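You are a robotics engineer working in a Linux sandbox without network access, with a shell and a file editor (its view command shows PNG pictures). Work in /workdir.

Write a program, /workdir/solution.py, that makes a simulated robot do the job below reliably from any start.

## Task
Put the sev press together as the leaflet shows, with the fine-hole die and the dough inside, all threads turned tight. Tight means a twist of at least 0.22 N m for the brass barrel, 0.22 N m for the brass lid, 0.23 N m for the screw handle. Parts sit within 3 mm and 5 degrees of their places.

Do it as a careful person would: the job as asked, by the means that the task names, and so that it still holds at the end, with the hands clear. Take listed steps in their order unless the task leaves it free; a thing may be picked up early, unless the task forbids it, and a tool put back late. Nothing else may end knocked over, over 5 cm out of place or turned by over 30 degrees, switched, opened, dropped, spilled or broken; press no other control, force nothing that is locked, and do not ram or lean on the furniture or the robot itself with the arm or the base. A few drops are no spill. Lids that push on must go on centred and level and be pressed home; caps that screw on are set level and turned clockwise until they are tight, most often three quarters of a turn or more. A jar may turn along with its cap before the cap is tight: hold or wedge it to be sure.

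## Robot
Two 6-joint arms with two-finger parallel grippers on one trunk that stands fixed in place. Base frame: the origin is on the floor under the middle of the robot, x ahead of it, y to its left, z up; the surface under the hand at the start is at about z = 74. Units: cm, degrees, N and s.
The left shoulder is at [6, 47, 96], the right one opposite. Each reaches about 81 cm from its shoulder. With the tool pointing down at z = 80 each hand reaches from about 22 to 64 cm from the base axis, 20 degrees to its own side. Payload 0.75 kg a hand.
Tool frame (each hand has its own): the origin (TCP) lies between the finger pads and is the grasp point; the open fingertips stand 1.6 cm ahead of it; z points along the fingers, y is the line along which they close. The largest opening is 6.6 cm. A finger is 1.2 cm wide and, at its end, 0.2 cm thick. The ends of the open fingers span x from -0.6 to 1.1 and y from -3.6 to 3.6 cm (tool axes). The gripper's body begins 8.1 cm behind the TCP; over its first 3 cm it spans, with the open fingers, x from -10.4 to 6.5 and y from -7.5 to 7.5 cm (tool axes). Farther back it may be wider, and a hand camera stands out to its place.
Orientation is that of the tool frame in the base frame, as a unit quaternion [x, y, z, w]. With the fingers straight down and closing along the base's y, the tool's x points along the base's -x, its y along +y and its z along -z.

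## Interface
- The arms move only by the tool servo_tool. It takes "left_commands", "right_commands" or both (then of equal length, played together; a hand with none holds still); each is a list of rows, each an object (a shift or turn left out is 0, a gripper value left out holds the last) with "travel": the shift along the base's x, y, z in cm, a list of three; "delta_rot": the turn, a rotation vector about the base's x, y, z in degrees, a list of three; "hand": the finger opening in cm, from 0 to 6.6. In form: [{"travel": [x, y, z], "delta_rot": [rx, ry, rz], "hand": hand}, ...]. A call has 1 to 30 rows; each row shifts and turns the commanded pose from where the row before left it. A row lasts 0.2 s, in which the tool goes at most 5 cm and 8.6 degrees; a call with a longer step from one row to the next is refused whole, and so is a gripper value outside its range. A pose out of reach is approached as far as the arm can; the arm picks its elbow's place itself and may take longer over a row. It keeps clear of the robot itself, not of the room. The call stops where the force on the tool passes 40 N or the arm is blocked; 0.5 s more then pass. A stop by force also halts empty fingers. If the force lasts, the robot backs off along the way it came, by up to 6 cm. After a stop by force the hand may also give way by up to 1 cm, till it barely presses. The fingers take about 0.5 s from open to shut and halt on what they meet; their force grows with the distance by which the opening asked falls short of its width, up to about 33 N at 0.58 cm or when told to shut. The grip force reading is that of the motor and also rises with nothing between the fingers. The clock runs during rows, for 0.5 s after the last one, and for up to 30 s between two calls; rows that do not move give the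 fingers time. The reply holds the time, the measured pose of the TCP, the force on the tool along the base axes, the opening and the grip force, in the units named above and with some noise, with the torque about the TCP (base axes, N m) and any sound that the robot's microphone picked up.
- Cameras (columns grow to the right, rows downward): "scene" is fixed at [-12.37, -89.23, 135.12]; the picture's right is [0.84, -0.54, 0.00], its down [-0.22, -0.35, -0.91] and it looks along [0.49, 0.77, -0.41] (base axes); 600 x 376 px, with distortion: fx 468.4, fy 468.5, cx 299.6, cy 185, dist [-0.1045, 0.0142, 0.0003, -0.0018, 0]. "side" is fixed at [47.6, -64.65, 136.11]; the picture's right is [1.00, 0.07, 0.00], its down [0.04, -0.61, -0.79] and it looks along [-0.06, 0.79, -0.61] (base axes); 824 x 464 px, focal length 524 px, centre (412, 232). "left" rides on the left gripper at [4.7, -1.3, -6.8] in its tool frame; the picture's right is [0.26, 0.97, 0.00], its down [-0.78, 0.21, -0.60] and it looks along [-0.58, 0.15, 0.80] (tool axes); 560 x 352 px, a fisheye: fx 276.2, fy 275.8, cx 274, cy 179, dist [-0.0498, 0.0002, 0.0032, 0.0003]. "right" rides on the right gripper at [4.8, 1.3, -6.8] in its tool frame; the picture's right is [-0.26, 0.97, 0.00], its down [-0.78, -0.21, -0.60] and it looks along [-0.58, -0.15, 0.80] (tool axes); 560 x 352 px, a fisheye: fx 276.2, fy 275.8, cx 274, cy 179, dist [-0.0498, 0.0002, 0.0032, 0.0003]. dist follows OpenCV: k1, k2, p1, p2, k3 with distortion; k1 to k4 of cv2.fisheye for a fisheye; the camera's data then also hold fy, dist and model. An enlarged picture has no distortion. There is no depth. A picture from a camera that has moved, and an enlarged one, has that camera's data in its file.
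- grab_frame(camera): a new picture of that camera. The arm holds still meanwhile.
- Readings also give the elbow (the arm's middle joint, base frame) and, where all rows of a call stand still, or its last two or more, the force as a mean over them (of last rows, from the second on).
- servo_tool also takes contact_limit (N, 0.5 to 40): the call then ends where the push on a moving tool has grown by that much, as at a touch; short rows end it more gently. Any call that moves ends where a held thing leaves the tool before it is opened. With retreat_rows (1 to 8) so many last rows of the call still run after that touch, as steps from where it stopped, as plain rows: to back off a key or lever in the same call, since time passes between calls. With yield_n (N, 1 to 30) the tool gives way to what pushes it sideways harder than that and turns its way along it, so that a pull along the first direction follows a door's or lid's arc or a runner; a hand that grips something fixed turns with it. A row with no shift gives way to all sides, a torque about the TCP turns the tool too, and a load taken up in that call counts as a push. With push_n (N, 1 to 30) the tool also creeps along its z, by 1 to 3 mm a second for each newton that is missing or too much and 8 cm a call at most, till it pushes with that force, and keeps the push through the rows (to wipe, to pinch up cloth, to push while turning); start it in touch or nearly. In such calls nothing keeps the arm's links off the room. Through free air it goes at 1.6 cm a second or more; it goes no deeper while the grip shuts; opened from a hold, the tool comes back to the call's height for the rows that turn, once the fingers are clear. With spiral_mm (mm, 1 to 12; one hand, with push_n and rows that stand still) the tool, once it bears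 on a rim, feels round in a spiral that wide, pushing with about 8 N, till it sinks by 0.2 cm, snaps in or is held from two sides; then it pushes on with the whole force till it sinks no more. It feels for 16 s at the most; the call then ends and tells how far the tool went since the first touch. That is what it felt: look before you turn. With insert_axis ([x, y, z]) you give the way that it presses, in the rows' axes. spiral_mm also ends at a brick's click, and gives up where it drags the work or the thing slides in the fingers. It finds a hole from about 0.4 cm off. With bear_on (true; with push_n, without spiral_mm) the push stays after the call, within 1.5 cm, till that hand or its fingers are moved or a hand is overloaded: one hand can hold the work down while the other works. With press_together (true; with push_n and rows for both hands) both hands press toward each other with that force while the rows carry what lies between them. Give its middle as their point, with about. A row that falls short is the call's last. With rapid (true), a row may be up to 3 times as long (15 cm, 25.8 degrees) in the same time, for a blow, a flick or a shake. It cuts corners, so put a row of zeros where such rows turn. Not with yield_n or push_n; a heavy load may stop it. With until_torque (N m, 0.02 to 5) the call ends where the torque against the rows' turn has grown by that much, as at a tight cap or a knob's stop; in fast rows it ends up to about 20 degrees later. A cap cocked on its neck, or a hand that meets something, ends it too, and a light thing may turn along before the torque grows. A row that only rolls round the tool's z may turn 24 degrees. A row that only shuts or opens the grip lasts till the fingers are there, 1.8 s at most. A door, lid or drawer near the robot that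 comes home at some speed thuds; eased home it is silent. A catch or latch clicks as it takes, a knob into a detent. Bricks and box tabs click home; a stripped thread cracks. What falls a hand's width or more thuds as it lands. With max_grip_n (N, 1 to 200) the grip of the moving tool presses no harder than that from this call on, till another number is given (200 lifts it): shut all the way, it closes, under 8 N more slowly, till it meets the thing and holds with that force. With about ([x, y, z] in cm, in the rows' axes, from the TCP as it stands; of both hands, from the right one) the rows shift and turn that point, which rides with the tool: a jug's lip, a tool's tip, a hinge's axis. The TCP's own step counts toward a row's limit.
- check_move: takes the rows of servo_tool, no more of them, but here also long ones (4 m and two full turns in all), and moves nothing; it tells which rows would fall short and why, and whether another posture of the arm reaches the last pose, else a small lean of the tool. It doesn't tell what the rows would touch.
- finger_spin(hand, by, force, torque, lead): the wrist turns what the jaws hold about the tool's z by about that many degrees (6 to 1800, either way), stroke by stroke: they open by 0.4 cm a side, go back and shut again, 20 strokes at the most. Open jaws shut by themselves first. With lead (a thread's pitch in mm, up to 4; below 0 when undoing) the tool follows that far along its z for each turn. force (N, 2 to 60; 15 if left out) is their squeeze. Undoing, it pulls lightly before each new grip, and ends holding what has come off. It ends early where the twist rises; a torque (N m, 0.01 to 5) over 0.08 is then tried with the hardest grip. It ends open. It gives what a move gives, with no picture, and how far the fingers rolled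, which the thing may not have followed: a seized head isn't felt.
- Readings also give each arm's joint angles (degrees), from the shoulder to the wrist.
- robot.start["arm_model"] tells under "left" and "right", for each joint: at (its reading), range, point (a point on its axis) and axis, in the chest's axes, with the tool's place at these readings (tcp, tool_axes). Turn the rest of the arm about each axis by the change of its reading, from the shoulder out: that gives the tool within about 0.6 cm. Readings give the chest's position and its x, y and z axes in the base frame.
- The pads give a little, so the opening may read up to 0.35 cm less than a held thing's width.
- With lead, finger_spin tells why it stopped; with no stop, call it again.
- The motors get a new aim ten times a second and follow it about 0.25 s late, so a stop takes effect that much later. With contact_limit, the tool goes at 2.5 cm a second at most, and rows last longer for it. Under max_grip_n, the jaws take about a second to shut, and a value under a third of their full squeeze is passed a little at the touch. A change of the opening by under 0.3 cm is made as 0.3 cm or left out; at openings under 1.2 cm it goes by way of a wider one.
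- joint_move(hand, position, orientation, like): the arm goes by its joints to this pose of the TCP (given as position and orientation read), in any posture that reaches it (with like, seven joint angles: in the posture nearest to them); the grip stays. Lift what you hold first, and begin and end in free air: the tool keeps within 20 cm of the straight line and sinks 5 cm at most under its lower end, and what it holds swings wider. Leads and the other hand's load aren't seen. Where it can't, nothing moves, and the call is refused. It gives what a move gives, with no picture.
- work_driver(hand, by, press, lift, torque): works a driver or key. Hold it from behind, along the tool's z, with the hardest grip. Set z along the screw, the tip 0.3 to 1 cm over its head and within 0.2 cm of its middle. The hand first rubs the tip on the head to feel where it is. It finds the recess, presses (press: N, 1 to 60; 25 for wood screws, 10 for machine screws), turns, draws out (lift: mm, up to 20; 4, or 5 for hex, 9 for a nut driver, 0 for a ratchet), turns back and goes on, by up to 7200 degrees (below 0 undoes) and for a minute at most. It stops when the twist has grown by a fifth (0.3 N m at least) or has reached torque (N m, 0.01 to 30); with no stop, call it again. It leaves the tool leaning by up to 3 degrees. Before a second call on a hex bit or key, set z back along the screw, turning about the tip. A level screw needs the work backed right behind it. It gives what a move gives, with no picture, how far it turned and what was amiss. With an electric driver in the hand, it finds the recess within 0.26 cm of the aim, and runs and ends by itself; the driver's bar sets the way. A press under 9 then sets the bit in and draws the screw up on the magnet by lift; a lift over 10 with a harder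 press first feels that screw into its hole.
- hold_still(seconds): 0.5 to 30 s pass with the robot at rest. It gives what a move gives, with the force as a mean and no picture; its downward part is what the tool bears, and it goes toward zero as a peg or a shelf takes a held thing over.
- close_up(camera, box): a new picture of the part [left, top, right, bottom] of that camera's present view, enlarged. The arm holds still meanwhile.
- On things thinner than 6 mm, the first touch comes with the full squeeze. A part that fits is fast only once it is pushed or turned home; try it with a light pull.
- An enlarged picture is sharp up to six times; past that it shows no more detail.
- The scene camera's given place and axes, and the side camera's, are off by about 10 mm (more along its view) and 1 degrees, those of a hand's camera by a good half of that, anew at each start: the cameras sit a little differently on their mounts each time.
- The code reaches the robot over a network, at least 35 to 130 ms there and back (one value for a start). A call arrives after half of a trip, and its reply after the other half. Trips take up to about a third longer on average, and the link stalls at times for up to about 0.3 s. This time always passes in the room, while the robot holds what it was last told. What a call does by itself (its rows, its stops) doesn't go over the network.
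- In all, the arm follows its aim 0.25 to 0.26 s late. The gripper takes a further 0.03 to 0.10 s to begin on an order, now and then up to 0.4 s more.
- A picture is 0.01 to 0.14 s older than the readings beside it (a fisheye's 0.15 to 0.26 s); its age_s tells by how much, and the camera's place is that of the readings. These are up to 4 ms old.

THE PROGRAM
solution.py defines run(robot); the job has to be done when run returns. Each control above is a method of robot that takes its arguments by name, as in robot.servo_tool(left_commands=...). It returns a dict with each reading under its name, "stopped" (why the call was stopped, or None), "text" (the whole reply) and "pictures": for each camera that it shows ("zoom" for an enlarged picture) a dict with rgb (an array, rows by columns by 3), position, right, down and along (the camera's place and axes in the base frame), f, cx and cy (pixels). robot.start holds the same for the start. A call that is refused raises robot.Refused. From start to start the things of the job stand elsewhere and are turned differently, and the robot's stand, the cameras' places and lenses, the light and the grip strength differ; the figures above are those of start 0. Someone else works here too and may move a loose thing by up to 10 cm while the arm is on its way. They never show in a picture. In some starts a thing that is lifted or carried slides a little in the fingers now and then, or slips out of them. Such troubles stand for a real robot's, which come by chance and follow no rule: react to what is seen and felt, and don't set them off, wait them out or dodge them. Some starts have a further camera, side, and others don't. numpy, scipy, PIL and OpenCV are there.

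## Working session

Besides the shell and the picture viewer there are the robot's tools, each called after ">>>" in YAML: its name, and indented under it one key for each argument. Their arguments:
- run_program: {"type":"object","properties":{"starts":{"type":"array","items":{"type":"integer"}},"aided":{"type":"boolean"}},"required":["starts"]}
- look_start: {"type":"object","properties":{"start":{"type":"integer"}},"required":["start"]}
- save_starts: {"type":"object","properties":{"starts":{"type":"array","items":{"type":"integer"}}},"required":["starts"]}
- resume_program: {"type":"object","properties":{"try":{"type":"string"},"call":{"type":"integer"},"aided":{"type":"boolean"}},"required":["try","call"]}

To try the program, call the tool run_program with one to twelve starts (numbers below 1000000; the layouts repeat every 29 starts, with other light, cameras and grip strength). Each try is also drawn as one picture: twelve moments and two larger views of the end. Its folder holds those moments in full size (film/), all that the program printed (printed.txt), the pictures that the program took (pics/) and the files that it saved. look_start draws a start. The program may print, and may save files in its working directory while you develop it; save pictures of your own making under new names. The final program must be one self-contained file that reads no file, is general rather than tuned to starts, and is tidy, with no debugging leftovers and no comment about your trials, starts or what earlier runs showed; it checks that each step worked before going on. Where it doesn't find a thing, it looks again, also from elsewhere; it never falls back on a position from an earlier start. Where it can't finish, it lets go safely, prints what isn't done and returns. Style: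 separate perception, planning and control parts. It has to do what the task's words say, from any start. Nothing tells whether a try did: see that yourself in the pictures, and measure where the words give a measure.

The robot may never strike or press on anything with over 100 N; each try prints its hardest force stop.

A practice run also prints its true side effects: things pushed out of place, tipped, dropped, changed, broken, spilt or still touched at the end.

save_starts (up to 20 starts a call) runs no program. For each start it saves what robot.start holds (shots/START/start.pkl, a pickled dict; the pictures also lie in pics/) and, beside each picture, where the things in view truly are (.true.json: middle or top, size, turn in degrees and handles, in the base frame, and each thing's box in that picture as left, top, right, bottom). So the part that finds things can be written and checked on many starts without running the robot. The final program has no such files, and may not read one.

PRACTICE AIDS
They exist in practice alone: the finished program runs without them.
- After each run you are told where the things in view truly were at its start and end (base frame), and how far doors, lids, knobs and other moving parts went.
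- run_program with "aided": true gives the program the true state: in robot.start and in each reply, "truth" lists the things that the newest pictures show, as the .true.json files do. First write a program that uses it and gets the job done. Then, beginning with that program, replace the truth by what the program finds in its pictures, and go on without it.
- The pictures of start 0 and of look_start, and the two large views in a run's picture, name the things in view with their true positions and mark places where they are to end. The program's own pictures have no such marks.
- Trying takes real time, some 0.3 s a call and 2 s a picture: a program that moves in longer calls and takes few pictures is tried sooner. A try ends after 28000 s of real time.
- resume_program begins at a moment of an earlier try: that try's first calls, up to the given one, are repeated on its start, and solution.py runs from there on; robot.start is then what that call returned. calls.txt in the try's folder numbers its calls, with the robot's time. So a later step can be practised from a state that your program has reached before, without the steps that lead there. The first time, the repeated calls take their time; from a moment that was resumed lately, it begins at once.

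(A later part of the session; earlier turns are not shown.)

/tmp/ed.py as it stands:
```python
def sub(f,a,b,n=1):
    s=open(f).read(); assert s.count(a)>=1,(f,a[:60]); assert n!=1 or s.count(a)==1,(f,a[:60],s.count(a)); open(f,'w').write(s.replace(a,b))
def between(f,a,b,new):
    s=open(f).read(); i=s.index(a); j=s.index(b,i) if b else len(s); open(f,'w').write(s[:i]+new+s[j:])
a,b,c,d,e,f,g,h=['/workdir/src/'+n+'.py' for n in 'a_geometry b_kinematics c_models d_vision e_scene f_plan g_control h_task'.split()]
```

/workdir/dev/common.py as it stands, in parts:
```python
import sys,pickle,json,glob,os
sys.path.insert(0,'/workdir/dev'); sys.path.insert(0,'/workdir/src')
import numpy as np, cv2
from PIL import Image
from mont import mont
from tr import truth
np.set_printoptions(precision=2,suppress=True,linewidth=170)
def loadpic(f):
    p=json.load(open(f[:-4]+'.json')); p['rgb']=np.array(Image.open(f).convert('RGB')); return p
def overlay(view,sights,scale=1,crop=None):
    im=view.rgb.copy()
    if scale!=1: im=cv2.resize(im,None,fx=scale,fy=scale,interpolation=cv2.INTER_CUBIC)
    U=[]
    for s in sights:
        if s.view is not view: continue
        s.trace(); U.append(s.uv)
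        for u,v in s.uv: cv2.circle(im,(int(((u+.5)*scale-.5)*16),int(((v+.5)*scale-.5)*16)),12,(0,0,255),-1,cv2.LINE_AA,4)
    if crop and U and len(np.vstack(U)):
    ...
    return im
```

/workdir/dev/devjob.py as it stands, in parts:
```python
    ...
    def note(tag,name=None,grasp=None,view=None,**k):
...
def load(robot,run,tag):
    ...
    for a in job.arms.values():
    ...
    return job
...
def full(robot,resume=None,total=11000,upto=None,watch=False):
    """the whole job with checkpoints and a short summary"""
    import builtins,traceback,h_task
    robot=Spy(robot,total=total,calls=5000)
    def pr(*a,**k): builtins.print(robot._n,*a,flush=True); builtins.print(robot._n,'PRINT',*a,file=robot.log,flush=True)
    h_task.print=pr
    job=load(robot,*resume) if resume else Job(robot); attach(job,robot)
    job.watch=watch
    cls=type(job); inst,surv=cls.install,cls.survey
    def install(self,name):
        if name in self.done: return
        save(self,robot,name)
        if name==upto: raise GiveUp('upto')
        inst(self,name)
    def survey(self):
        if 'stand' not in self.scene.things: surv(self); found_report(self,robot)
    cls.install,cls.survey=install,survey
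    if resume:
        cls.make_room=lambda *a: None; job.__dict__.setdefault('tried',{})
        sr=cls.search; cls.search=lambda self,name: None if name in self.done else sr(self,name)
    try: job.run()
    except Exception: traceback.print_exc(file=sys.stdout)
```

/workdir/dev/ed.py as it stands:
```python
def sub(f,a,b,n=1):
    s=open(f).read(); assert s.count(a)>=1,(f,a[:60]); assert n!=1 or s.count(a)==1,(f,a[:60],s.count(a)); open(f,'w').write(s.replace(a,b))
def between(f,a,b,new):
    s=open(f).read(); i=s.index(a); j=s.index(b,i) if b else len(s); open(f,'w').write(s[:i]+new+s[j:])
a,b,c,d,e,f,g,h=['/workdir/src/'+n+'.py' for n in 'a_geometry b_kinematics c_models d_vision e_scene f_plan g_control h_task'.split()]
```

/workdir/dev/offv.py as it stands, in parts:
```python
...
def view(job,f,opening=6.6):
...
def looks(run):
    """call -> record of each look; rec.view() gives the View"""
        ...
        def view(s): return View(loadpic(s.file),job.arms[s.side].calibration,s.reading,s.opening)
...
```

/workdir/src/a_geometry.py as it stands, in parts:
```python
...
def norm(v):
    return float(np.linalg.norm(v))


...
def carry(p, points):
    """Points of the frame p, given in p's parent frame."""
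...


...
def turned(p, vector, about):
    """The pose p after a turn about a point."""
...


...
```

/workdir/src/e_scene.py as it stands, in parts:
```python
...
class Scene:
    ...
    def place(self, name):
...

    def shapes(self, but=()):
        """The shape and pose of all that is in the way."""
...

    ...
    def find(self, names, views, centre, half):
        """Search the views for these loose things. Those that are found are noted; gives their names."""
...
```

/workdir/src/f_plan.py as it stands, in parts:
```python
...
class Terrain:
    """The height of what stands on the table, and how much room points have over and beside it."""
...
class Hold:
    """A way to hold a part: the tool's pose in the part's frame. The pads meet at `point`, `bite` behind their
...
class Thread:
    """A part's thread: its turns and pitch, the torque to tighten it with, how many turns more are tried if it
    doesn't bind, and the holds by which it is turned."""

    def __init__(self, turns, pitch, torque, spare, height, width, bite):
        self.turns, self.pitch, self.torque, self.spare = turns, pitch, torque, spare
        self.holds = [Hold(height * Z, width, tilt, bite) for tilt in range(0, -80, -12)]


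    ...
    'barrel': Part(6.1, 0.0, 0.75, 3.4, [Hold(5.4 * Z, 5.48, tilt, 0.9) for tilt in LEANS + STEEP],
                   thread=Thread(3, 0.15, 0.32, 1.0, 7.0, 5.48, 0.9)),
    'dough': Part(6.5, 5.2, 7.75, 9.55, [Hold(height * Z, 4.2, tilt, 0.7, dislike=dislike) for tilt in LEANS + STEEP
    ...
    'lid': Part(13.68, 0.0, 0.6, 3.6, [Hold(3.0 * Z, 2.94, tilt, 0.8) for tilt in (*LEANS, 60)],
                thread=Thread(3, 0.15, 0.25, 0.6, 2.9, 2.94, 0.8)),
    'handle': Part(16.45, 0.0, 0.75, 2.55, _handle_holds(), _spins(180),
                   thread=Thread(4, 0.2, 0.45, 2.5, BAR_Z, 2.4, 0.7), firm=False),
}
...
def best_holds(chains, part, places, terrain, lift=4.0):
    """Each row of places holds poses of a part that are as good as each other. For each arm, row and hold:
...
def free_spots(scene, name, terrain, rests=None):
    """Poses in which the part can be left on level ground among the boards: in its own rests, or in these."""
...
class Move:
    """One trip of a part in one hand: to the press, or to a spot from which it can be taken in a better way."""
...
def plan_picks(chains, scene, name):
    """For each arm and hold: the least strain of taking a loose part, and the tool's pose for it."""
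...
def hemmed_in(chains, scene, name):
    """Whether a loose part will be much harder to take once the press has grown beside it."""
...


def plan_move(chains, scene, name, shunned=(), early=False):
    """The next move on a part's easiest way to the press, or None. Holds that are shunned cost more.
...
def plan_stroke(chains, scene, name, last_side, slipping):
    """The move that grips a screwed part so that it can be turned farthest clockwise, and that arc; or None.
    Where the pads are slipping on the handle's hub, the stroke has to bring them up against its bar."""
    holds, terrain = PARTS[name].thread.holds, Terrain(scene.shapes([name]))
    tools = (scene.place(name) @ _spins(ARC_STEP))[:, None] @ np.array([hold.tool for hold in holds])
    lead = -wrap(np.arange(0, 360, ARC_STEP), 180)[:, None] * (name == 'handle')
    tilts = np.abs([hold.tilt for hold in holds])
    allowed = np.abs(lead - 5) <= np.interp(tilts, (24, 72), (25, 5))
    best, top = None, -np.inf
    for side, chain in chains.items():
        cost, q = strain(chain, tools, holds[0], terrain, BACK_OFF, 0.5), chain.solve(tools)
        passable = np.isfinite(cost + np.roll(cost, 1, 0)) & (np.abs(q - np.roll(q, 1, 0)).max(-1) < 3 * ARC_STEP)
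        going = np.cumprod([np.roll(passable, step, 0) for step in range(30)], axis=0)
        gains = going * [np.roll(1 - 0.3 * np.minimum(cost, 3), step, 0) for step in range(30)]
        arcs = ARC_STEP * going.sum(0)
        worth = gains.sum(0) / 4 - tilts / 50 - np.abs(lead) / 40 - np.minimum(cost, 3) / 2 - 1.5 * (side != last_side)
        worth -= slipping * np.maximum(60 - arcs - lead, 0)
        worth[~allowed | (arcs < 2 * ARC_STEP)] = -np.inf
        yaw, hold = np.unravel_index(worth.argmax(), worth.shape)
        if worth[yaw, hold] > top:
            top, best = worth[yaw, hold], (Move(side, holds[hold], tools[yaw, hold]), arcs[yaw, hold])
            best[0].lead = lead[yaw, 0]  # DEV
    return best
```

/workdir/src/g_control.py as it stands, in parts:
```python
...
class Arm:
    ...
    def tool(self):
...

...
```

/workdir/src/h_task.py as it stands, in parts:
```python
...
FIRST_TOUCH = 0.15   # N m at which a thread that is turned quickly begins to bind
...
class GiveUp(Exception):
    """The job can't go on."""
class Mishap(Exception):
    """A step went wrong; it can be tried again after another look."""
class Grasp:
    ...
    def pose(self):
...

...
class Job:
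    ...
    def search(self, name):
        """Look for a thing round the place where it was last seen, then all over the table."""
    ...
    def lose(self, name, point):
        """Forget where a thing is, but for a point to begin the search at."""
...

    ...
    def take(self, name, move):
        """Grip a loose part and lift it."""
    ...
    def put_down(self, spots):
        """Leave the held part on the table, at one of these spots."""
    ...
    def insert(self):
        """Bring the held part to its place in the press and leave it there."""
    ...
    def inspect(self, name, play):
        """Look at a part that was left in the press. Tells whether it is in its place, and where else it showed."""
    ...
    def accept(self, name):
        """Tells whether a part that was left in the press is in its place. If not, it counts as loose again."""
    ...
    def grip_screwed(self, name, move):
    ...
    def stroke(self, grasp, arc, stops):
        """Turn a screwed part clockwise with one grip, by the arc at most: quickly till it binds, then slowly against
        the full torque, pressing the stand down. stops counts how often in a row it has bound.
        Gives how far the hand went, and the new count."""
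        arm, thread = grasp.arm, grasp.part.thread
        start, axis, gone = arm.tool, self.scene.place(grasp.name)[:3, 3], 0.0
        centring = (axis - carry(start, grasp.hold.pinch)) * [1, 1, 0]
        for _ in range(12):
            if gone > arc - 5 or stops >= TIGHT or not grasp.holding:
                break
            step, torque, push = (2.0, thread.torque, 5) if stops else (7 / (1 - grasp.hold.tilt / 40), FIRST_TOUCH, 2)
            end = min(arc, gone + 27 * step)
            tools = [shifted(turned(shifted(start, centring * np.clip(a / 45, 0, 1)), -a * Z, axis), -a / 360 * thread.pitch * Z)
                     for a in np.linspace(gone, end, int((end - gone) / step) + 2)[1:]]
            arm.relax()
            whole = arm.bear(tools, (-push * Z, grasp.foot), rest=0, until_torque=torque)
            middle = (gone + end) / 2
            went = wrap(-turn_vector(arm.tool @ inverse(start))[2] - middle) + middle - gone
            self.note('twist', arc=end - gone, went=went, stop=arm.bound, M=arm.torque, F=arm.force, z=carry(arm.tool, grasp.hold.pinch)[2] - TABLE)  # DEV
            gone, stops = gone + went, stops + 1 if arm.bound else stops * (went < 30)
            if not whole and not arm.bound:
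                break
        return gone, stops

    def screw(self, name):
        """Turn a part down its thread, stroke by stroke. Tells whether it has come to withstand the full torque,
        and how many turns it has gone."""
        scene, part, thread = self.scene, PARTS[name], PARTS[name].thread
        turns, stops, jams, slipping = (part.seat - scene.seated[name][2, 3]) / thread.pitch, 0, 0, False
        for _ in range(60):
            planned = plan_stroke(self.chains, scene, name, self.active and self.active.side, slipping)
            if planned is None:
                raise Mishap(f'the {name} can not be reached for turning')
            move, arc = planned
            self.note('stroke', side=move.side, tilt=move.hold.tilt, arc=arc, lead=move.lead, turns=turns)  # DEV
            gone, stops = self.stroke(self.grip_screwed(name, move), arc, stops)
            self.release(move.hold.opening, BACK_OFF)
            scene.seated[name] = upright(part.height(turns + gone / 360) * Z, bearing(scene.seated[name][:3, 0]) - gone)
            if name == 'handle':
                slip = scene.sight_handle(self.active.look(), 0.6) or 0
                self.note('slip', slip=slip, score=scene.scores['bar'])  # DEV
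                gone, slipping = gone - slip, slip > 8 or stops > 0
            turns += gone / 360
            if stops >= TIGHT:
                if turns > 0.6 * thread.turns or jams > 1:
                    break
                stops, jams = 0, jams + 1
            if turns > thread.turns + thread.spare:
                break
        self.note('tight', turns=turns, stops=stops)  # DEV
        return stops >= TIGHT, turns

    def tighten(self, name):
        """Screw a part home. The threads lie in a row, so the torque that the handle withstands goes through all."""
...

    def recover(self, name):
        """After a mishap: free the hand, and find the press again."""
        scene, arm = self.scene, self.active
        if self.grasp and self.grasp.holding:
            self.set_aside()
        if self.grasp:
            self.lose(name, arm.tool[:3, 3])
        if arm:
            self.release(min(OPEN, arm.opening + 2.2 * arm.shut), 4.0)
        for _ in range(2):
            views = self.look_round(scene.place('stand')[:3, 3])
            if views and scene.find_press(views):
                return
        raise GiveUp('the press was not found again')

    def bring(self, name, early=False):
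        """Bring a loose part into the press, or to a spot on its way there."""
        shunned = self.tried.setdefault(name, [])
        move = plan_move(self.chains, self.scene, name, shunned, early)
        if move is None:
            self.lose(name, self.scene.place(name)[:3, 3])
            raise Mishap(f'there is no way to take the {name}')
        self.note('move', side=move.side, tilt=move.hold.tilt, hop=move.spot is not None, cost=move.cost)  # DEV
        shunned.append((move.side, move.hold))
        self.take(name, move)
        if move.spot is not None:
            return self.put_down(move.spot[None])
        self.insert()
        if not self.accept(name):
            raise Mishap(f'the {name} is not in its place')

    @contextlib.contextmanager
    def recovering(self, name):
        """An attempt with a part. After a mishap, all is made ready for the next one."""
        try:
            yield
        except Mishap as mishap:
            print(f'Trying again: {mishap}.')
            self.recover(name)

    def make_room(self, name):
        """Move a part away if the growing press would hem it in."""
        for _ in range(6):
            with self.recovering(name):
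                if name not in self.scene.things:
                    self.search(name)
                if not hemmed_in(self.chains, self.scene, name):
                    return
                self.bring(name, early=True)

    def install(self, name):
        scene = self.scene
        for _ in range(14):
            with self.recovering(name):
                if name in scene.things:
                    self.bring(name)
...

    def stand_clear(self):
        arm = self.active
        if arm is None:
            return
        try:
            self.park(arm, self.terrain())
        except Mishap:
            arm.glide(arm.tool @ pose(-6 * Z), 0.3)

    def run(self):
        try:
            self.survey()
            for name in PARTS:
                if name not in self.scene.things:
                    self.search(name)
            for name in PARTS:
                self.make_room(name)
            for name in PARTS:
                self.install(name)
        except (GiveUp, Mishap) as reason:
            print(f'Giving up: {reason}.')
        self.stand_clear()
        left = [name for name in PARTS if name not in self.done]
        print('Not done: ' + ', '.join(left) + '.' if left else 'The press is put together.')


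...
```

```bash
cd /workdir; sed -n '/^class Move/,/^def plan_stroke/p' src/f_plan.py; cat dev/offv.py; for r in 038 039 040 042; do cat runs/${r}_*/log.txt; done | grep "twist.*stop=False" | python -c "
import sys,re,numpy as np
M=np.array([[float(x) for x in re.search(r'M=\[([^\]]*)',l)[1].split()]+[float(re.search(r'arc=(\S+)',l)[1])] for l in sys.stdin])
print(len(M),np.percentile(M[:,2],[1,50,90,99,100]),np.sort(M[:,2])[-8:])"
```

```text
class Move:
    """One trip of a part in one hand: to the press, or to a spot from which it can be taken in a better way."""

    def __init__(self, side, hold, tool, spot=None):
        self.side, self.hold, self.tool, self.spot = side, hold, tool, spot


HOP = 3.0   # the strain that putting a part down and taking it again is worth
# Room that the fingers may lack at a part: they then grip it higher by half of that, and come closer to the ground.
GIVES = np.array([[0.0], [0.25], [0.5]])


def plan_picks(chains, scene, name):
    """For each arm and hold: the least strain of taking a loose part, and the tool's pose for it."""
    places = np.array([shifted(scene.place(name), give * Z) @ PARTS[name].spins for give in GIVES[:, 0]])
    cost, tools = best_holds(chains, PARTS[name], places, Terrain(scene.shapes([name])))
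    cost += 16 * GIVES
    tools[..., 2, 3] -= GIVES / 2
    arms, holds = np.ogrid[:cost.shape[0], :cost.shape[2]]
    return cost.min(1), tools[arms, cost.argmin(1), holds]


def foreseen(scene, name):
    """The scene as it will be when it is this part's turn."""
    later = Scene()
    later.seated = {earlier: seats(PARTS[earlier])[0] for earlier in list(PARTS)[:list(PARTS).index(name)]}
    later.things = {other: estimate for other, estimate in scene.things.items() if other not in later.seated}
    return later


def hemmed_in(chains, scene, name):
    """Whether a loose part will be much harder to take once the press has grown beside it."""
    now, later = (plan_picks(chains, when, name)[0].min() for when in (scene, foreseen(scene, name)))
    return later > now + HOP


def plan_move(chains, scene, name, shunned=(), early=False):
    """The next move on a part's easiest way to the press, or None. Holds that are shunned cost more.
    Early, before its turn, the part can only go to another spot."""
    part, sides, stand = PARTS[name], list(chains), scene.place('stand')
    terrain, later = Terrain(scene.shapes([name])), Terrain(foreseen(scene, name).shapes([name]))
    picks, tools = plan_picks(chains, scene, name)
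    picks += [[1.5 * shunned.count((side, hold)) for hold in part.holds] for side in sides]
    places = shifted(stand, (part.release + 0.15) * Z) @ seats(part)
    finals = best_holds(chains, part, places[None], later, part.over - part.release)[0][:, 0] + [hold.dislike for hold in part.holds]
    total, spots = (picks + (np.inf if early else finals))[:, None], []
    if total.min() > finals.min() + HOP + 2:
        spots = free_spots(scene, name, terrain)
    if len(spots):
        there, back = (best_holds(chains, part, spots[:, None] @ part.spins, when)[0] for when in (terrain, later))
        onward = (back + finals[:, None]).min((0, 2))
        onward = np.minimum(onward, (back + (back + onward[:, None]).min(1, keepdims=True)).min((0, 2)) + HOP)
        way = sum(np.linalg.norm((spots - end)[:, :2, 3], axis=1) for end in (scene.place(name), stand))
        total = np.concatenate([total, picks[:, None] + there + (onward + way / 60)[:, None] + HOP], 1)
    if np.isinf(total.min()):
        return None
    side, spot, hold = np.unravel_index(total.argmin(), total.shape)
    move = Move(sides[side], part.holds[hold], tools[side, hold], spots[spot - 1] if spot else None)
    move.cost = total.min()  # DEV
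    return move


ARC_STEP = 10
BACK_OFF = 3.5   # how far the hand draws back between two strokes


def plan_stroke(chains, scene, name, last_side, slipping):
from common import *
from devjob import *
def ck(run,tag):
    job=pickle.load(open(f'/workdir/runs/{run}/ck_{tag}.pkl','rb'))[0]
    for a in job.arms.values(): a.calibration.__dict__.setdefault('table_hue',np.array([-0.08,0.06]))
    return job
def view(job,f,opening=6.6):
    h=f[:-4].split('_')[-1]; p=loadpic(f); c=job.arms[h].calibration; q=c.chain.solve(camera_pose(p)@inverse(c.mount))
    v=View(p,c,q,opening); v.side=h; v.file=f; return v
def views(job,run,opening={}):
    fs=sorted(glob.glob(f'/workdir/runs/{run}/pics/*.png'),key=lambda f:int(os.path.basename(f).split('_')[0]))
    return [view(job,f,opening.get(f[:-4].split('_')[-1],6.6)) for f in fs if f[:-4].split('_')[-1] in job.arms]
def at(job,run,call,opening=6.6):
    """the view taken in this call"""
    L=[l.split() for l in open(f'/workdir/runs/{run}/calls.txt')]
    k=sum(1 for l in L if l and l[0].isdigit() and int(l[0])<=call and 'grab_frame' in l)
    fs=sorted(glob.glob(f'/workdir/runs/{run}/pics/*.png'),key=lambda f:int(os.path.basename(f).split('_')[0]))
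    fs=[f for f in fs if int(os.path.basename(f).split('_')[0])>0]
    return view(job,fs[k-1],opening)
COL=np.array([(0,0,0),(90,160,140),(200,200,200),(200,150,90),(255,255,150),(255,180,0),(255,0,0),(120,50,0)],np.uint8)

def looks(run):
    """call -> record of each look; rec.view() gives the View"""
    job=ck(run,[os.path.basename(f)[3:-4] for f in glob.glob(f'/workdir/runs/{run}/ck_*.pkl')][0]); R=[]
    with open(f'/workdir/runs/{run}/looks.pkl','rb') as F:
        for _ in range(5000):
            try: R.append(pickle.load(F))
            except EOFError: break
    fs=sorted(glob.glob(f'/workdir/runs/{run}/pics/*.png'),key=lambda f:int(os.path.basename(f).split('_')[0]))
    fs=[f for f in fs if int(os.path.basename(f).split('_')[0])>0][-len(R):]
    class Rec:
        def view(s): return View(loadpic(s.file),job.arms[s.side].calibration,s.reading,s.opening)
    out={}
    for r,f in zip(R,fs):
        x=Rec(); x.__dict__.update(r); x.file=f; x.job=job; out[r['call']]=x
    return out
958 [0.04   0.12   0.16   0.4643 0.67  ] [0.47 0.48 0.49 0.49 0.51 0.53 0.66 0.67]
```

```bash
cd /workdir; sed -n '/^class Hold/,/^class Thread/p' src/f_plan.py; sed -n '/^def strain/,/^class Move/p' src/f_plan.py; cd dev; timeout 500 python - <<'E'
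from offv import *
import copy,time
L=looks('046_start143'); r=L[max(L)]; sc=r.scene; job=r.job
for n,e in sc.things.items(): print(n,e.pose[:3,3],e.pose[:3,2])
print([k for k in sorted(L)][-30:])
for c in sorted(L):
    if c>205 and 'barrel' in L[c].scene.things: sc=L[c].scene; print('call',c,sc.place('barrel')); break
else:
    print('no barrel in scenes')
E
```

```text
class Hold:
    """A way to hold a part: the tool's pose in the part's frame. The pads meet at `point`, `bite` behind their
    tips and `aside` off their middle; they close along the y of `axes`, and the tool leans by `tilt` about that
    line, camera up. dislike counts against it for putting the part into the press."""

    def __init__(self, point, width, tilt, bite, axes=np.eye(3), aside=0.0, dislike=0.0):
        self.pinch = np.array([0.25 + aside, 0, 1.6 - bite])
        self.tool = pose(point, axes @ turn(tilt * Y) @ DOWN) @ pose(-self.pinch)
        self.width, self.tilt, self.opening = width, tilt, min(OPEN, width + 2.2)
        self.dislike = dislike + (abs(tilt) / 45) ** 1.5 * (1 if tilt > 0 else 2.5 if tilt > -50 else 8)


def _shallow(floor, width, tilt, yaw=0, dislike=0.0):
    """A hold on a low rim, near the fingers' lowest corner, which comes down to the height `floor`."""
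    aside = -0.3 * float(np.clip(tilt / 24, -1, 1))
    height = floor + 0.35 * math.cos(math.radians(tilt)) + (0.65 - abs(aside)) * abs(math.sin(math.radians(tilt)))
    return Hold(height * Z, width, tilt, 0.35, turn(yaw * Z), aside, dislike)


def _handle_holds():
    """Holds on the lying handle, leaning along the rod that they pinch: on its screw, or on an arm of its bar."""
    holds = []
    for lean, sense in itertools.product((-36, -24, -12, 0, 12, 24, 36), (1, -1)):
        aside, bite = -0.3 * float(np.clip(lean / 24, -1, 1)), 0.5 - abs(lean) / 240
        holds.append(Hold((4.0 - abs(lean) / 60) * Z, 0.9, 90 * sense + lean, bite, turn(90 * Z), aside))
        across_bar = turn(-90 * X) @ turn((90 - 90 * sense) * Z)
        holds += [Hold((x, 0, BAR_Z), 1.3, lean, bite + 0.15, across_bar, aside, np.inf) for x in (-3.2, 3.2)]
    return holds


def _spins(step, flip_at=None):
    spins = [upright((0, 0, 0), spin) for spin in range(0, 360, step)]
    return np.array(spins + [pose(2 * flip_at * Z, turn(180 * X)) @ spin for spin in spins if flip_at])


class Thread:
def strain(chain, tools, hold, terrain, back=5.0, lift=4.0):
    """How awkward each of these tool poses is to come to, to work at and to leave; inf where it can't be done."""
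    shape, tools = tools.shape[:-2], tools.reshape(-1, 4, 4)
    result = np.full(len(tools), np.inf)
    poses = np.stack([tools, tools, tools])
    poses[1, :, :3, 3] -= back * tools[:, :3, 2]
    poses[2, :, 2, 3] += lift
    q = chain.solve(poses)
    margin = chain.margin(q).min(0)
    able = np.flatnonzero((margin > 0) & (tools[:, 2, 2] < 0.1) & (np.abs(q - q[0]).max((0, 2)) < 45))
    points, needs = hand_points(hold.opening, hold.width)
    for batch in np.array_split(able, len(able) // 400 + 1):
        spare = terrain.spare(chain, q[:2, batch], points, needs).min(0)
        cost = np.exp(-margin[batch] / 8) * 2 + np.exp(-np.maximum(spare, 0) / 0.25) + np.abs(q[0, batch, 3]) / 120
        result[batch] = np.where(spare >= 0, cost, np.inf)
    return result.reshape(shape)


def best_holds(chains, part, places, terrain, lift=4.0):
    """Each row of places holds poses of a part that are as good as each other. For each arm, row and hold:
    the least strain, and the tool's pose for it."""
    tools = places[:, :, None] @ np.array([hold.tool for hold in part.holds])
    cost = np.array([strain(chain, tools, part.holds[0], terrain, lift=lift) for chain in chains.values()])
    rows, holds = np.ogrid[:len(places), :len(part.holds)]
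    return cost.min(2), tools[rows, cost.argmin(2), holds]


def seats(part):
    """The poses, in the stand's frame, in which a part may come to rest in the press."""
    return pose(part.seat * Z) @ (_spins(15) if part.thread else part.spins)


def free_spots(scene, name, terrain, rests=None):
    """Poses in which the part can be left on level ground among the boards: in its own rests, or in these."""
    kind, centre = KINDS[name], scene.place('stand')[:3, 3]
    spots = []
    for rest, period in rests or kind.rests:
        for yaw in range(0, max(period, 1), 45):
            place, points = upright((0, 0, 0), yaw) @ rest, []
            outline = carry(place, kind.shape.skin)[:, :2]
            outline = np.vstack([outline / 2, outline + 1.5 * unit(outline)])
            for point in centre[:2] + list(itertools.product(np.arange(-14, 11, 3), np.arange(-45, 46, 3))):
                ground = terrain.under(outline + point)
                apart = all(norm(point - other) > 5 for other in points)
                if np.ptp(ground) < 0.3 and ground.max() < TABLE + 1.3 and apart and scene.on_table(outline + point):
                    points.append(point)
                    spots.append(shifted(place, (*point, np.median(ground))))
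    return np.array(spots).reshape(-1, 4, 4)


class Move:
stand [43.87 -2.26 74.07] [-0.01  0.    1.  ]
die board [42.19 23.7  73.97] [-0. -0.  1.]
barrel board [ 42.28 -27.21  73.97] [-0.  0.  1.]
leaflet [60.89 -2.48 74.38] [ 0.5  -0.01  0.87]
dough [ 50.14 -20.74  74.99] [-0. -0.  1.]
star die [30.19 20.37 74.93] [0. 0. 1.]
lid [ 41.   -31.73  75.  ] [ 0. -0.  1.]
piston [ 41.92 -22.17  75.05] [-0.  0.  1.]
handle [ 27.97 -14.97  74.97] [0.94 0.34 0.03]
[225, 227, 229, 231, 233, 235, 240, 242, 244, 246, 248, 250, 255, 257, 259, 261, 263, 265, 270, 272, 274, 276, 278, 280, 285, 287, 289, 291, 293, 295]
no barrel in scenes
```

```bash
cd /workdir; sed -n '/def search/,/def sight_grasp/p' src/h_task.py; sed -n '/^class Terrain/,/^def straight/p' src/f_plan.py | head -70; ls runs/046_start143/*.pkl; cd dev; timeout 500 python - <<'E'
from offv import *
import copy,time
L=looks('046_start143'); r=L[max(L)]; sc=r.scene; job=r.job
vs=[L[c].view() for c in sorted(L)[-6:]]
print([m for m in dir(sc) if not m.startswith('_')])
import inspect; print(inspect.getsource(type(sc).find)[:900])
E
```

```text
    def search(self, name):
        """Look for a thing round the place where it was last seen, then all over the table."""
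        stand = self.scene.place('stand')[:2, 3]
        points = [self.last_seen[name][:2]] if name in self.last_seen else []
        if points and norm(points[0] - stand) < 7:
            self.scene.seated[name] = seats(PARTS[name])[0]
            if self.accept(name) or name in self.scene.things:
                return
        near = points[0] if points else stand + (0, 25 if name in ('dish', 'yoke', 'die') else -25)
        for point in points + sorted((stand + offset for offset in SWEEP), key=lambda point: norm(point - near)):
            views = self.look_round(point)
            found = views and self.scene.find([name], views, point, 20)
            self.note('search', what=name, point=point, found=found, views=views)  # DEV
            if found:
                return
        raise GiveUp(f'the {name} was not found')

    def lose(self, name, point):
        """Forget where a thing is, but for a point to begin the search at."""
        self.scene.things.pop(name, None)
        self.scene.seated.pop(name, None)
        self.last_seen[name] = point

    def sight_grasp(self, view):
class Terrain:
    """The height of what stands on the table, and how much room points have over and beside it."""

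    CELL, CORNER, CELLS = 0.25, np.array([0.0, -85.0]), (400, 680)
    ROOMS = (0.0, 0.25, 0.5, 1.0, 2.0, 3.0)

    def __init__(self, things):
        self.height = np.full(self.CELLS, TABLE, np.float32)
        for shape, place in [(PLATFORM, STANDING), *things]:
            corners = carry(place, shape.corners)
            low, high = self._cells(corners.min(0) - 0.3), self._cells(corners.max(0) + 0.3)
            span = np.s_[low[0]:high[0] + 1, low[1]:high[1] + 1]
            ground = np.mgrid[span].transpose(1, 2, 0) * self.CELL + self.CORNER
            self.height[span] = np.fmax(self.height[span], np.fmax.reduce(shape.heights(place, ground)))
        discs = [cv2.getStructuringElement(cv2.MORPH_ELLIPSE, (2 * round(room / self.CELL) + 1,) * 2) for room in self.ROOMS]
        self.grown = np.stack([cv2.dilate(self.height, disc) for disc in discs], -1)

    def _cells(self, points):
        return np.clip(np.round((points[..., :2] - self.CORNER) / self.CELL), 0, np.array(self.CELLS) - 1).astype(int)

    def under(self, points):
        cells = self._cells(np.asarray(points))
        return self.height[cells[..., 0], cells[..., 1]]

    def room(self, points):
        cells = self._cells(points)
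        return np.minimum(points[..., 2:].astype(np.float32) - self.grown[cells[..., 0], cells[..., 1]], self.ROOMS).max(-1)

    def spare(self, chain, q, points, needs):
        """The least room, beyond what it needs, of any point of the hand or the forearm in each posture."""
        tool, joints, _ = chain.links(q)
        world = points @ np.swapaxes(tool[..., :3, :3], -1, -2) + tool[..., None, :3, 3]
        forearm = joints[..., 2:3, :] + np.linspace(0, 1, 8)[:, None] * (joints[..., 3:4, :] - joints[..., 2:3, :])
        return np.minimum((self.room(world) - needs).min(-1), self.room(forearm - 3 * Z).min(-1) - 1)


def straight(chain, start, goal):
runs/046_start143/ck_barrel.pkl
runs/046_start143/ck_die.pkl
runs/046_start143/ck_dish.pkl
runs/046_start143/ck_yoke.pkl
runs/046_start143/looks.pkl
runs/046_start143/views0044.pkl
runs/046_start143/views0205.pkl
runs/046_start143/views0220.pkl
runs/046_start143/views0235.pkl
runs/046_start143/views0250.pkl
runs/046_start143/views0265.pkl
runs/046_start143/views0280.pkl
runs/046_start143/views0295.pkl
['anchor', 'calibrate', 'check', 'clarity', 'dough_inside', 'find', 'find_furniture', 'find_press', 'floor', 'near', 'on_table', 'place', 'polish', 'press', 'refine', 'scores', 'seated', 'settled', 'shapes', 'sight_handle', 'sight_held', 'sight_press', 'sight_seated', 'things']
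    def find(self, names, views, centre, half):
        """Search the views for these loose things. Those that are found are noted; gives their names."""
        for name in names:
            self.things.pop(name, None)
        ground = square(centre, half)
        evidence = Evidence(views, ground, self.floor(ground), (0.4, 1.2, 2.2, 3.4, 5.0))
        guesses = []
        for name in names:
            for support, place, rest, period in evidence.candidates(KINDS[name], 6):
                near = best_views(views, place[:3, 3] + 1.5 * Z, 6)
                for flip in (0, 180) if name == 'barrel' and period else (0,):
                    guess = place @ upright((0, 0, 0), flip) @ rest
                    estimate, score = self.refine(name, guess, near, [0.7, 0.7, 0.5, 8, 8, 8], 10)
                    if score > 0.15:
                        guesses.append((score + support / 2, name, 
```

```bash
cd /workdir/dev; timeout 550 python - <<'E'
from offv import *
import copy,time
L=looks('046_start143'); r=L[max(L)]; sc=r.scene; job=r.job
vs=[L[c].view() for c in sorted(L)[-6:]]
print(sc.find(['barrel'],vs,np.array([57,-24.]),20)); print(sc.place('barrel'))
pickle.dump((sc,job.chains),open('/tmp/hem.pkl','wb'))
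t=time.time(); print(plan_picks(job.chains,sc,'barrel')[0].min(1),time.time()-t)
for o in ('dough','piston','lid','leaflet','barrel board'):
    s=copy.copy(sc); s.things={k:v for k,v in sc.things.items() if k!=o}
    m=plan_move(job.chains,s,'barrel'); print(o,plan_picks(job.chains,s,'barrel')[0].min(1),m and m.cost)
m=plan_move(job.chains,sc,'dough',early=True); print(m and (m.cost,m.side,m.hold.tilt,m.spot[:3,3]))
print(plan_picks(job.chains,sc,'dough')[0].min(1))
E
```

```text
['barrel']
[[  0.28  -0.05  -0.96  57.22]
 [ -0.96   0.07  -0.29 -23.86]
 [  0.09   1.    -0.03  77.8 ]
 [  0.     0.     0.     1.  ]]
[inf inf] 0.08583688735961914
dough [inf 0.2] 3.431114649740245
piston [inf inf] None
lid [inf inf] None
leaflet [inf inf] None
barrel board [ inf 9.75] 16.56604180369159
(np.float64(4.39824003415674), 'right', 0, array([ 35.87, -23.26,  74.97]))
[ inf 0.19]
```

```bash
cd /workdir; sed -n '/^class Job/,/def travel/p' src/h_task.py; sed -n '/def close_on/,/def hover/p' src/h_task.py; sed -n '/def accept/,/def grip_screwed/p' src/h_task.py; sed -n '/^class Scene/,/def press/p' src/e_scene.py; sed -n '/def near/,/^$/p' src/e_scene.py
```

```text
class Job:
    def __init__(self, robot):
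        self.arms = {side: Arm(robot, side) for side in SIDES}
        self.chains = {side: arm.chain for side, arm in self.arms.items()}
        self.scene = Scene()
        self.active = None    # the arm that is out over the table
        self.grasp = None
        self.last_seen = {}
        self.tried = {}       # the hands and holds by which each part has been taken
        self.done = []
        self.note = lambda *a, **k: None  # DEV

    def terrain(self):
        """All that is known to be in the way, and the ground round where a lost part was last seen."""
        known = [*self.scene.things, *self.scene.seated, self.grasp and self.grasp.name]
        lost = [(SOMEWHERE, upright((*point[:2], TABLE))) for name, point in self.last_seen.items() if name not in known]
        return Terrain(self.scene.shapes() + lost)

    def nearest(self, point):
        return sorted(self.arms.values(), key=lambda arm: norm(arm.chain.shoulder - point))

    # ---------------------------------------------------------------------------- moving about

    def travel(self, arm, q, terrain):
    def close_on(self, name, hold):
        arm = self.active
        arm.grip(0, PARTS[name].force)
        self.note('gripped', opening=arm.opening, width=hold.width)  # DEV
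        if not max(hold.width - 0.9, 0.5 * hold.width) < arm.opening < hold.width + 0.4:
            raise Mishap(f'the {name} is not in the fingers')
        return Grasp(arm, name, hold)

    def take(self, name, move):
        """Grip a loose part and lift it."""
        arm, hold, scene = self.arms[move.side], move.hold, self.scene
        tool = inverse(scene.place(name)) @ move.tool
        try:
            self.travel(arm, arm.chain.solve(move.tool @ pose(-5 * Z)), self.terrain())
            self.reach_for(name, hold, tool)
            self.grasp = self.close_on(name, hold)
        finally:
            self.lose(name, scene.place(name)[:3, 3])
        arm.rise(3)
        self.grasp.confirm()
        self.sight_grasp(arm.look())

    def reach_for(self, name, hold, tool):
        """Bring the open fingers round a loose part, looking at it on the way. tool is their pose in its frame."""
        arm, scene = self.active, self.scene
        arm.grip(hold.opening)
        for gap, least in ((2.0, WELL_SEEN), (0.0, 0.3)):
            view = arm.look()
            score = scene.check(name, view)
            self.note('check', name=name, view=view, score=score)  # DEV
            if score < least:
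                raise Mishap(f'the {name} is not where it was')
            goal = scene.place(name) @ tool @ pose(-gap * Z)
            if not arm.glide(goal, 0.3):
                raise Mishap(f'the {name} could not be reached')
            arm.settle(goal, hold.pinch, 0.15 if gap else 0.1)
        self.note('at grip', miss=carry(inverse(goal), carry(arm.tool, hold.pinch)) - hold.pinch)  # DEV

    def release(self, opening, back=5.0):
        arm, self.grasp = self.active, None
        arm.relax()
        arm.grip(opening)
        if not arm.glide(arm.tool @ pose(-back * Z), 0.3) and not arm.stopped:
            arm.rise(0.6 * back)

    def put_down(self, spots):
        """Leave the held part on the table, at one of these spots."""
        grasp, terrain = self.grasp, self.terrain()
        arm, places = grasp.arm, (spots[:, None] @ grasp.part.spins).reshape(-1, 4, 4)
        index = grasp.easiest(pose(0.3 * Z) @ places, terrain)
        if index is None:
            raise Mishap(f'the {grasp.name} can not be put down there')
        place = places[index]
        self.carry_over(place, 2.5, terrain)
        self.sight_grasp(arm.look())
        arm.glide(grasp.tool_for(shifted(place, 0.8 * Z)), 0.2)
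        arm.settle(grasp.tool_for(shifted(place, 0.8 * Z)), grasp.foot, 0.3)
        grasp.confirm()
        arm.bear([grasp.tool_for(shifted(place, height * Z)) for height in (0.5, 0.2, 0, -0.2)], (-Z, grasp.foot))
        self.note('put down', grasp=grasp, height=grasp.pose[2, 3] - place[2, 3])  # DEV
        self.scene.things[grasp.name] = Estimate(shifted(place, (grasp.pose - place)[:3, 3] * [1, 1, 0]))
        self.release(grasp.hold.opening)

    # ---------------------------------------------------------------------------- into the press

    def hover(self, seat, height):
    def accept(self, name):
        """Tells whether a part that was left in the press is in its place. If not, it counts as loose again."""
        good, astray = self.inspect(name, [0.35, 0.35, 0.4, 4, 4, 2])
        if not good:
            self.lose(name, self.scene.place(name)[:3, 3])
        if astray is not None:
            self.scene.things[name] = Estimate(self.scene.place('stand') @ astray)
        return good

    # ---------------------------------------------------------------------------- threads

    def grip_screwed(self, name, move):
class Scene:
    """Where the things are. Parts that sit in the press are kept as poses in the stand's frame."""

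    def __init__(self):
        self.things = {}
        self.seated = {}
        self.scores = {}  # DEV

    def place(self, name):
        return self.things['stand'].pose @ self.seated[name] if name in self.seated else self.things[name].pose

    def shapes(self, but=()):
        """The shape and pose of all that is in the way."""
        shapes = [(KINDS[name].shape, self.place(name)) for name in (*self.things, *self.seated) if name not in but]
        if 'stand' in self.things and 'leaflet' not in (*self.things, *but):
            shapes.append(room_behind(self.place('stand')[:3, 3]))
        return shapes

    def press(self, but=()):
    def near(self, point, but=(), reach=16.0):
        """The things that may hide what is at this point."""
        return [(shape, Estimate(place)) for shape, place in self.shapes((*but, 'leaflet'))
                if norm((place[:3, 3] - point)[:2]) < reach + np.abs(shape.corners[:, :2]).max() - 6]
```

```bash
cd /workdir/dev; python - <<'E'
from ed import *
# --- tightening
sub(f,'''    """A part's thread: its turns and pitch, the torque to tighten it with, how many turns more are tried if it
    doesn't bind, and the holds by which it is turned."""

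    def __init__(self, turns, pitch, torque, spare, height, width, bite):
        self.turns, self.pitch, self.torque, self.spare = turns, pitch, torque, spare
        self.holds = [Hold(height * Z, width, tilt, bite) for tilt in range(0, -80, -12)]
''','''    """A part's thread: its turns and pitch, the torques to tighten it with, how many turns more are tried if it
    doesn't bind, and the holds by which it is turned."""

    def __init__(self, turns, pitch, torques, spare, height, width, bite):
        self.turns, self.pitch, self.torques, self.spare = turns, pitch, torques, spare
        self.holds = [Hold(height * Z, width, tilt, bite) for tilt in range(0, -80, -12)]

    def torque(self, hold):
        """A leaning hand is asked for less: the friction of more joints adds to it, and the stand must not turn along."""
        return float(np.interp(abs(hold.tilt), (0, 24), self.torques))
''')
sub(f,"Thread(3, 0.15, 0.32, ","Thread(3, 0.15, (0.32, 0.32), ")
sub(f,"Thread(3, 0.15, 0.25, ","Thread(3, 0.15, (0.25, 0.25), ")
sub(f,"Thread(4, 0.2, 0.45, ","Thread(4, 0.2, (0.43, 0.33), ")
sub(h,'''        the full torque, pressing the stand down. stops counts how often in a row it has bound.
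        Gives how far the hand went, and the new count."""''','''        the full torque. stops counts how often in a row it has bound. Gives how far the hand went, and the new count."""''')
sub(h,"step, torque, push = (2.0, thread.torque, 5) if stops else (7 / (1 - grasp.hold.tilt / 40), FIRST_TOUCH, 2)",
      "step, torque = (2.0, thread.torque(grasp.hold)) if stops else (7 / (1 - grasp.hold.tilt / 40), FIRST_TOUCH)")
sub(h,"(-push * Z, grasp.foot)","(-2 * Z, grasp.foot)")
# --- clearing
sub(f,'''    def __init__(self, side, hold, tool, spot=None):
        self.side, self.hold, self.tool, self.spot = side, hold, tool, spot
''','''    def __init__(self, name, side, hold, tool, spot=None):
        self.name, self.side, self.hold, self.tool, self.spot = name, side, hold, tool, spot
''')
sub(f,"HOP = 3.0   # the strain that putting a part down and taking it again is worth\n",
      "HOP = 3.0      # the strain that putting a part down and taking it again is worth\nBESIDE = 13.0  # within this distance, one part may be in the way of taking another\n")
sub(f,'''def plan_picks(chains, scene, name):
    """For each arm and hold: the least strain of taking a loose part, and the tool's pose for it."""''',
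'''def plan_picks(chains, scene, name, without=()):
    """For each arm and hold: the least strain of taking a loose part, and the tool's pose for it."""''')
sub(f,"cost, tools = best_holds(chains, PARTS[name], places, Terrain(scene.shapes([name])))","cost, tools = best_holds(chains, PARTS[name], places, Terrain(scene.shapes([name, *without])))")
sub(f,'''def plan_move(chains, scene, name, shunned=(), early=False):
    """The next move on a part's easiest way to the press, or None. Holds that are shunned cost more.
    Early, before its turn, the part can only go to another spot."""''','''def plan_move(chains, scene, name, shunned=(), early=False, away_from=None):
    """The next move on a part's easiest way to the press, or None. Holds that are shunned cost more.
    Early, before its turn, the part can only go to another spot, and not to one beside the point away_from."""''')
sub(f,'''        spots = free_spots(scene, name, terrain)
    if len(spots):''','''        spots = free_spots(scene, name, terrain)
    if len(spots) and away_from is not None:
        spots = spots[[norm(carry(spot, KINDS[name].middle) - away_from) > BESIDE + 2 for spot in spots]]
    if len(spots):''')
sub(f,"move = Move(sides[side], part.holds[hold]","move = Move(name, sides[side], part.holds[hold]")
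sub(f,'''    move.cost = total.min()  # DEV
    return move
''','''    move.cost = total.min()  # DEV
    return move


def plan_clearing(chains, scene, name, shunned):
    """Where other loose parts leave no way to take a part: the move that takes away the most hindering one, or None."""
    def pick(*without):
        return plan_picks(chains, scene, name, without)[0].min()

    middles = {other: carry(scene.place(other), KINDS[other].middle) for other in PARTS if other in scene.things}
    gaps = {other: norm(middle - middles[name]) for other, middle in middles.items() if other != name}
    beside = [other for other, gap in gaps.items() if gap < BESIDE]
    if np.isfinite(pick()) or np.isinf(pick(*beside)):
        return None
    for other in sorted(beside, key=lambda other: (pick(other), gaps[other])):
        move = plan_move(chains, scene, other, shunned[other], True, middles[name])
        if move:
            return move
    return None
''')
sub(f,"(Move(side, holds[hold], tools[yaw, hold])","(Move(name, side, holds[hold], tools[yaw, hold])")
sub(h,"        self.tried = {}       # the hands and holds by which each part has been taken\n","        self.tried = {name: [] for name in PARTS}   # the hands and holds by which each part has been taken\n")
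sub(h,'''    def take(self, name, move):
        """Grip a loose part and lift it."""
        arm, hold, scene = self.arms[move.side], move.hold, self.scene
''','''    def take(self, move):
        """Grip a loose part and lift it."""
        name, arm, hold, scene = move.name, self.arms[move.side], move.hold, self.scene
''')
sub(h,'''    def grip_screwed(self, name, move):
        arm, scene = self.arms[move.side], self.scene
''','''    def grip_screwed(self, move):
        name, arm, scene = move.name, self.arms[move.side], self.scene
''')
sub(h,"self.grip_screwed(name, move)","self.grip_screwed(move)")
sub(h,"    def recover(self, name):","    def recover(self):")
sub(h,"            self.lose(name, arm.tool[:3, 3])\n        if arm:","            self.lose(self.grasp.name, arm.tool[:3, 3])\n        if arm:")
between(h,"    def bring(self, name, early=False):","    def stand_clear(self):",'''    def bring(self, name, early=False):
        """Bring a loose part into the press or to a spot on its way there, or else take away a part that is in its way."""
        chains, scene = self.chains, self.scene
        move = plan_move(chains, scene, name, self.tried[name], early) or plan_clearing(chains, scene, name, self.tried)
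        if move is None:
            self.lose(name, scene.place(name)[:3, 3])
            raise Mishap(f'there is no way to take the {name}')
        self.note('move', what=move.name, side=move.side, tilt=move.hold.tilt, hop=move.spot is not None, cost=move.cost)  # DEV
        self.tried[move.name].append((move.side, move.hold))
        self.take(move)
        if move.spot is not None:
            return self.put_down(move.spot[None])
        self.insert()
        if not self.accept(name):
            raise Mishap(f'the {name} is not in its place')

    @contextlib.contextmanager
    def recovering(self):
        """An attempt with a part. After a mishap, all is made ready for the next one."""
        try:
            yield
        except Mishap as mishap:
            print(f'Trying again: {mishap}.')
            self.recover()

    def find_lost(self):
        for name in PARTS:
            if name not in self.scene.things and name not in self.scene.seated:
                self.search(name)

    def make_room(self, name):
        """Move a part away if the growing press would hem it in."""
        for _ in range(6):
            with self.recovering():
                self.find_lost()
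                if not hemmed_in(self.chains, self.scene, name):
                    return
                self.bring(name, early=True)

    def install(self, name):
        for _ in range(12):
            with self.recovering():
                self.find_lost()
                if name in self.scene.things:
                    self.bring(name)
                if name in self.scene.seated:
                    if PARTS[name].thread:
                        self.tighten(name)
                    return self.done.append(name)
        raise GiveUp(f'the {name} could not be fitted')

''')
sub(h,'''            for name in PARTS:
                if name not in self.scene.things:
                    self.search(name)
            for name in PARTS:
                self.make_room(name)''','''            self.find_lost()
            for name in PARTS:
                self.make_room(name)''')
j='/workdir/dev/devjob.py'
sub(j,"job.__dict__.setdefault('tried',{})","job.tried={n:job.__dict__.get('tried',{}).get(n,[]) for n in PARTS}")
E
grep -n "things.pop\|seated.pop\|things\[" ../src/e_scene.py ../src/h_task.py | cut -c1-170; sed -n '/def insert/,/def accept/p' ../src/h_task.py; timeout 300 python - <<'E'
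from offv import *
sc,chains=pickle.load(open('/tmp/hem.pkl','rb'))
m=plan_clearing(chains,sc,'barrel',{n:[] for n in PARTS}); print(m.name,m.side,m.hold.tilt,m.spot[:3,3],m.cost)
E
```

```text
../src/e_scene.py:144:        return self.things['stand'].pose @ self.seated[name] if name in self.seated else self.things[name].pose
../src/e_scene.py:205:        stand = self.things['stand'] = Estimate(seen[0][1], [5, 5, 0.02, 0.02, 0.02, 10])
../src/e_scene.py:216:        in_front = [(KINDS[name].shape, self.things[name]) for name in FLAT if name in self.things]
../src/e_scene.py:233:                        best, self.things[name] = score, estimate
../src/e_scene.py:238:            self.things.pop(name, None)
../src/e_scene.py:262:            self.things[name] = self.settled(name, estimate, score, near)
../src/e_scene.py:318:            self.things[name] = self.settled(name, estimate, score, [view])
../src/e_scene.py:344:            self.things['stand'] = stand
../src/e_scene.py:368:        self.things['stand'] = Estimate(shifted(self.place('stand'), (estimate.centre - carry(place, BAR_Z * Z)) * [1, 1, 0]))
../src/e_scene.py:384:            self.things['stand'] = best
../src/e_scene.py:391:        stand = self.things['stand']
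../src/e_scene.py:394:        self.things['stand'], view.eye = stand, Estimate(inverse(stand.pose) @ view.eye.pose)
../src/h_task.py:199:        self.scene.things.pop(name, None)
../src/h_task.py:200:        self.scene.seated.pop(name, None)
../src/h_task.py:273:        self.scene.things[grasp.name] = Estimate(shifted(place, (grasp.pose - place)[:3, 3] * [1, 1, 0]))
../src/h_task.py:413:            self.scene.things[name] = Estimate(self.scene.place('stand') @ astray)
    def insert(self):
        """Bring the held part to its place in the press and leave it there."""
        grasp, scene, terrain = self.grasp, self.scene, self.terrain()
        arm, part, options = grasp.arm, grasp.part, seats(grasp.part)
        low = part.release + 0.5
        index = grasp.easiest(shifted(scene.place('stand'), low * Z) @ options, terrain, part.over - low)
        if index is None:
            raise Mishap(f'the {grasp.name} can not be put in as it is held')
        seat = options[index]
        self.carry_over(scene.place('stand') @ seat, part.over, terrain)
        for _ in range(4):
            self.approach(seat, terrain)
            if self.lower(seat):
                scene.seated[grasp.name] = seat
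                self.release(grasp.hold.opening)
                return
            arm.relax()
            arm.rise(part.entry - part.release + 0.3)
        raise Mishap(f'the {grasp.name} would not go in')

    def inspect(self, name, play):
        """Look at a part that was left in the press. Tells whether it is in its place, and where else it showed."""
        scene, kind, views, astray = self.scene, KINDS[name], [], None
        target = carry(scene.place(name), kind.shape.corners[:, 2].max() * Z)
        for arm in sorted(self.nearest(target), key=lambda arm: arm is not self.active):
            for lean, aside in ((0, 0), (15, 15), (15, -15)) if name == 'dough' else ((45, 0), (35, 35), (35, -35)):
                view = self.view_of(arm, target, 20, self.terrain(), lean, aside)
                if view is None or not scene.anchor(name, view):
                    continue
                views.append(view)
                seat = scene.seated[name]
                place = (seat if scene.dough_inside(view) else None) if name == 'dough' else scene.sight_seated(name, views, play)
                self.note('inspect', name=name, view=view, score=scene.scores[name], off=None if place is None else place[:3, 3] - seat[:3, 3], lean=None if place is None else angle(place[:3, 2], Z))  # DEV
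                if place is not None:
                    off = carry(place, kind.middle) - carry(seat, kind.middle)
                    if norm(off[:2]) < 0.25 and -0.5 < off[2] < 0.25 and angle(place[:3, 2], Z) < 4:
                        return True, None
                astray = place
            if views:
                break
        return False, astray

    def accept(self, name):
dough right 0 [ 35.87 -23.26  74.97] 4.39824003415674
```

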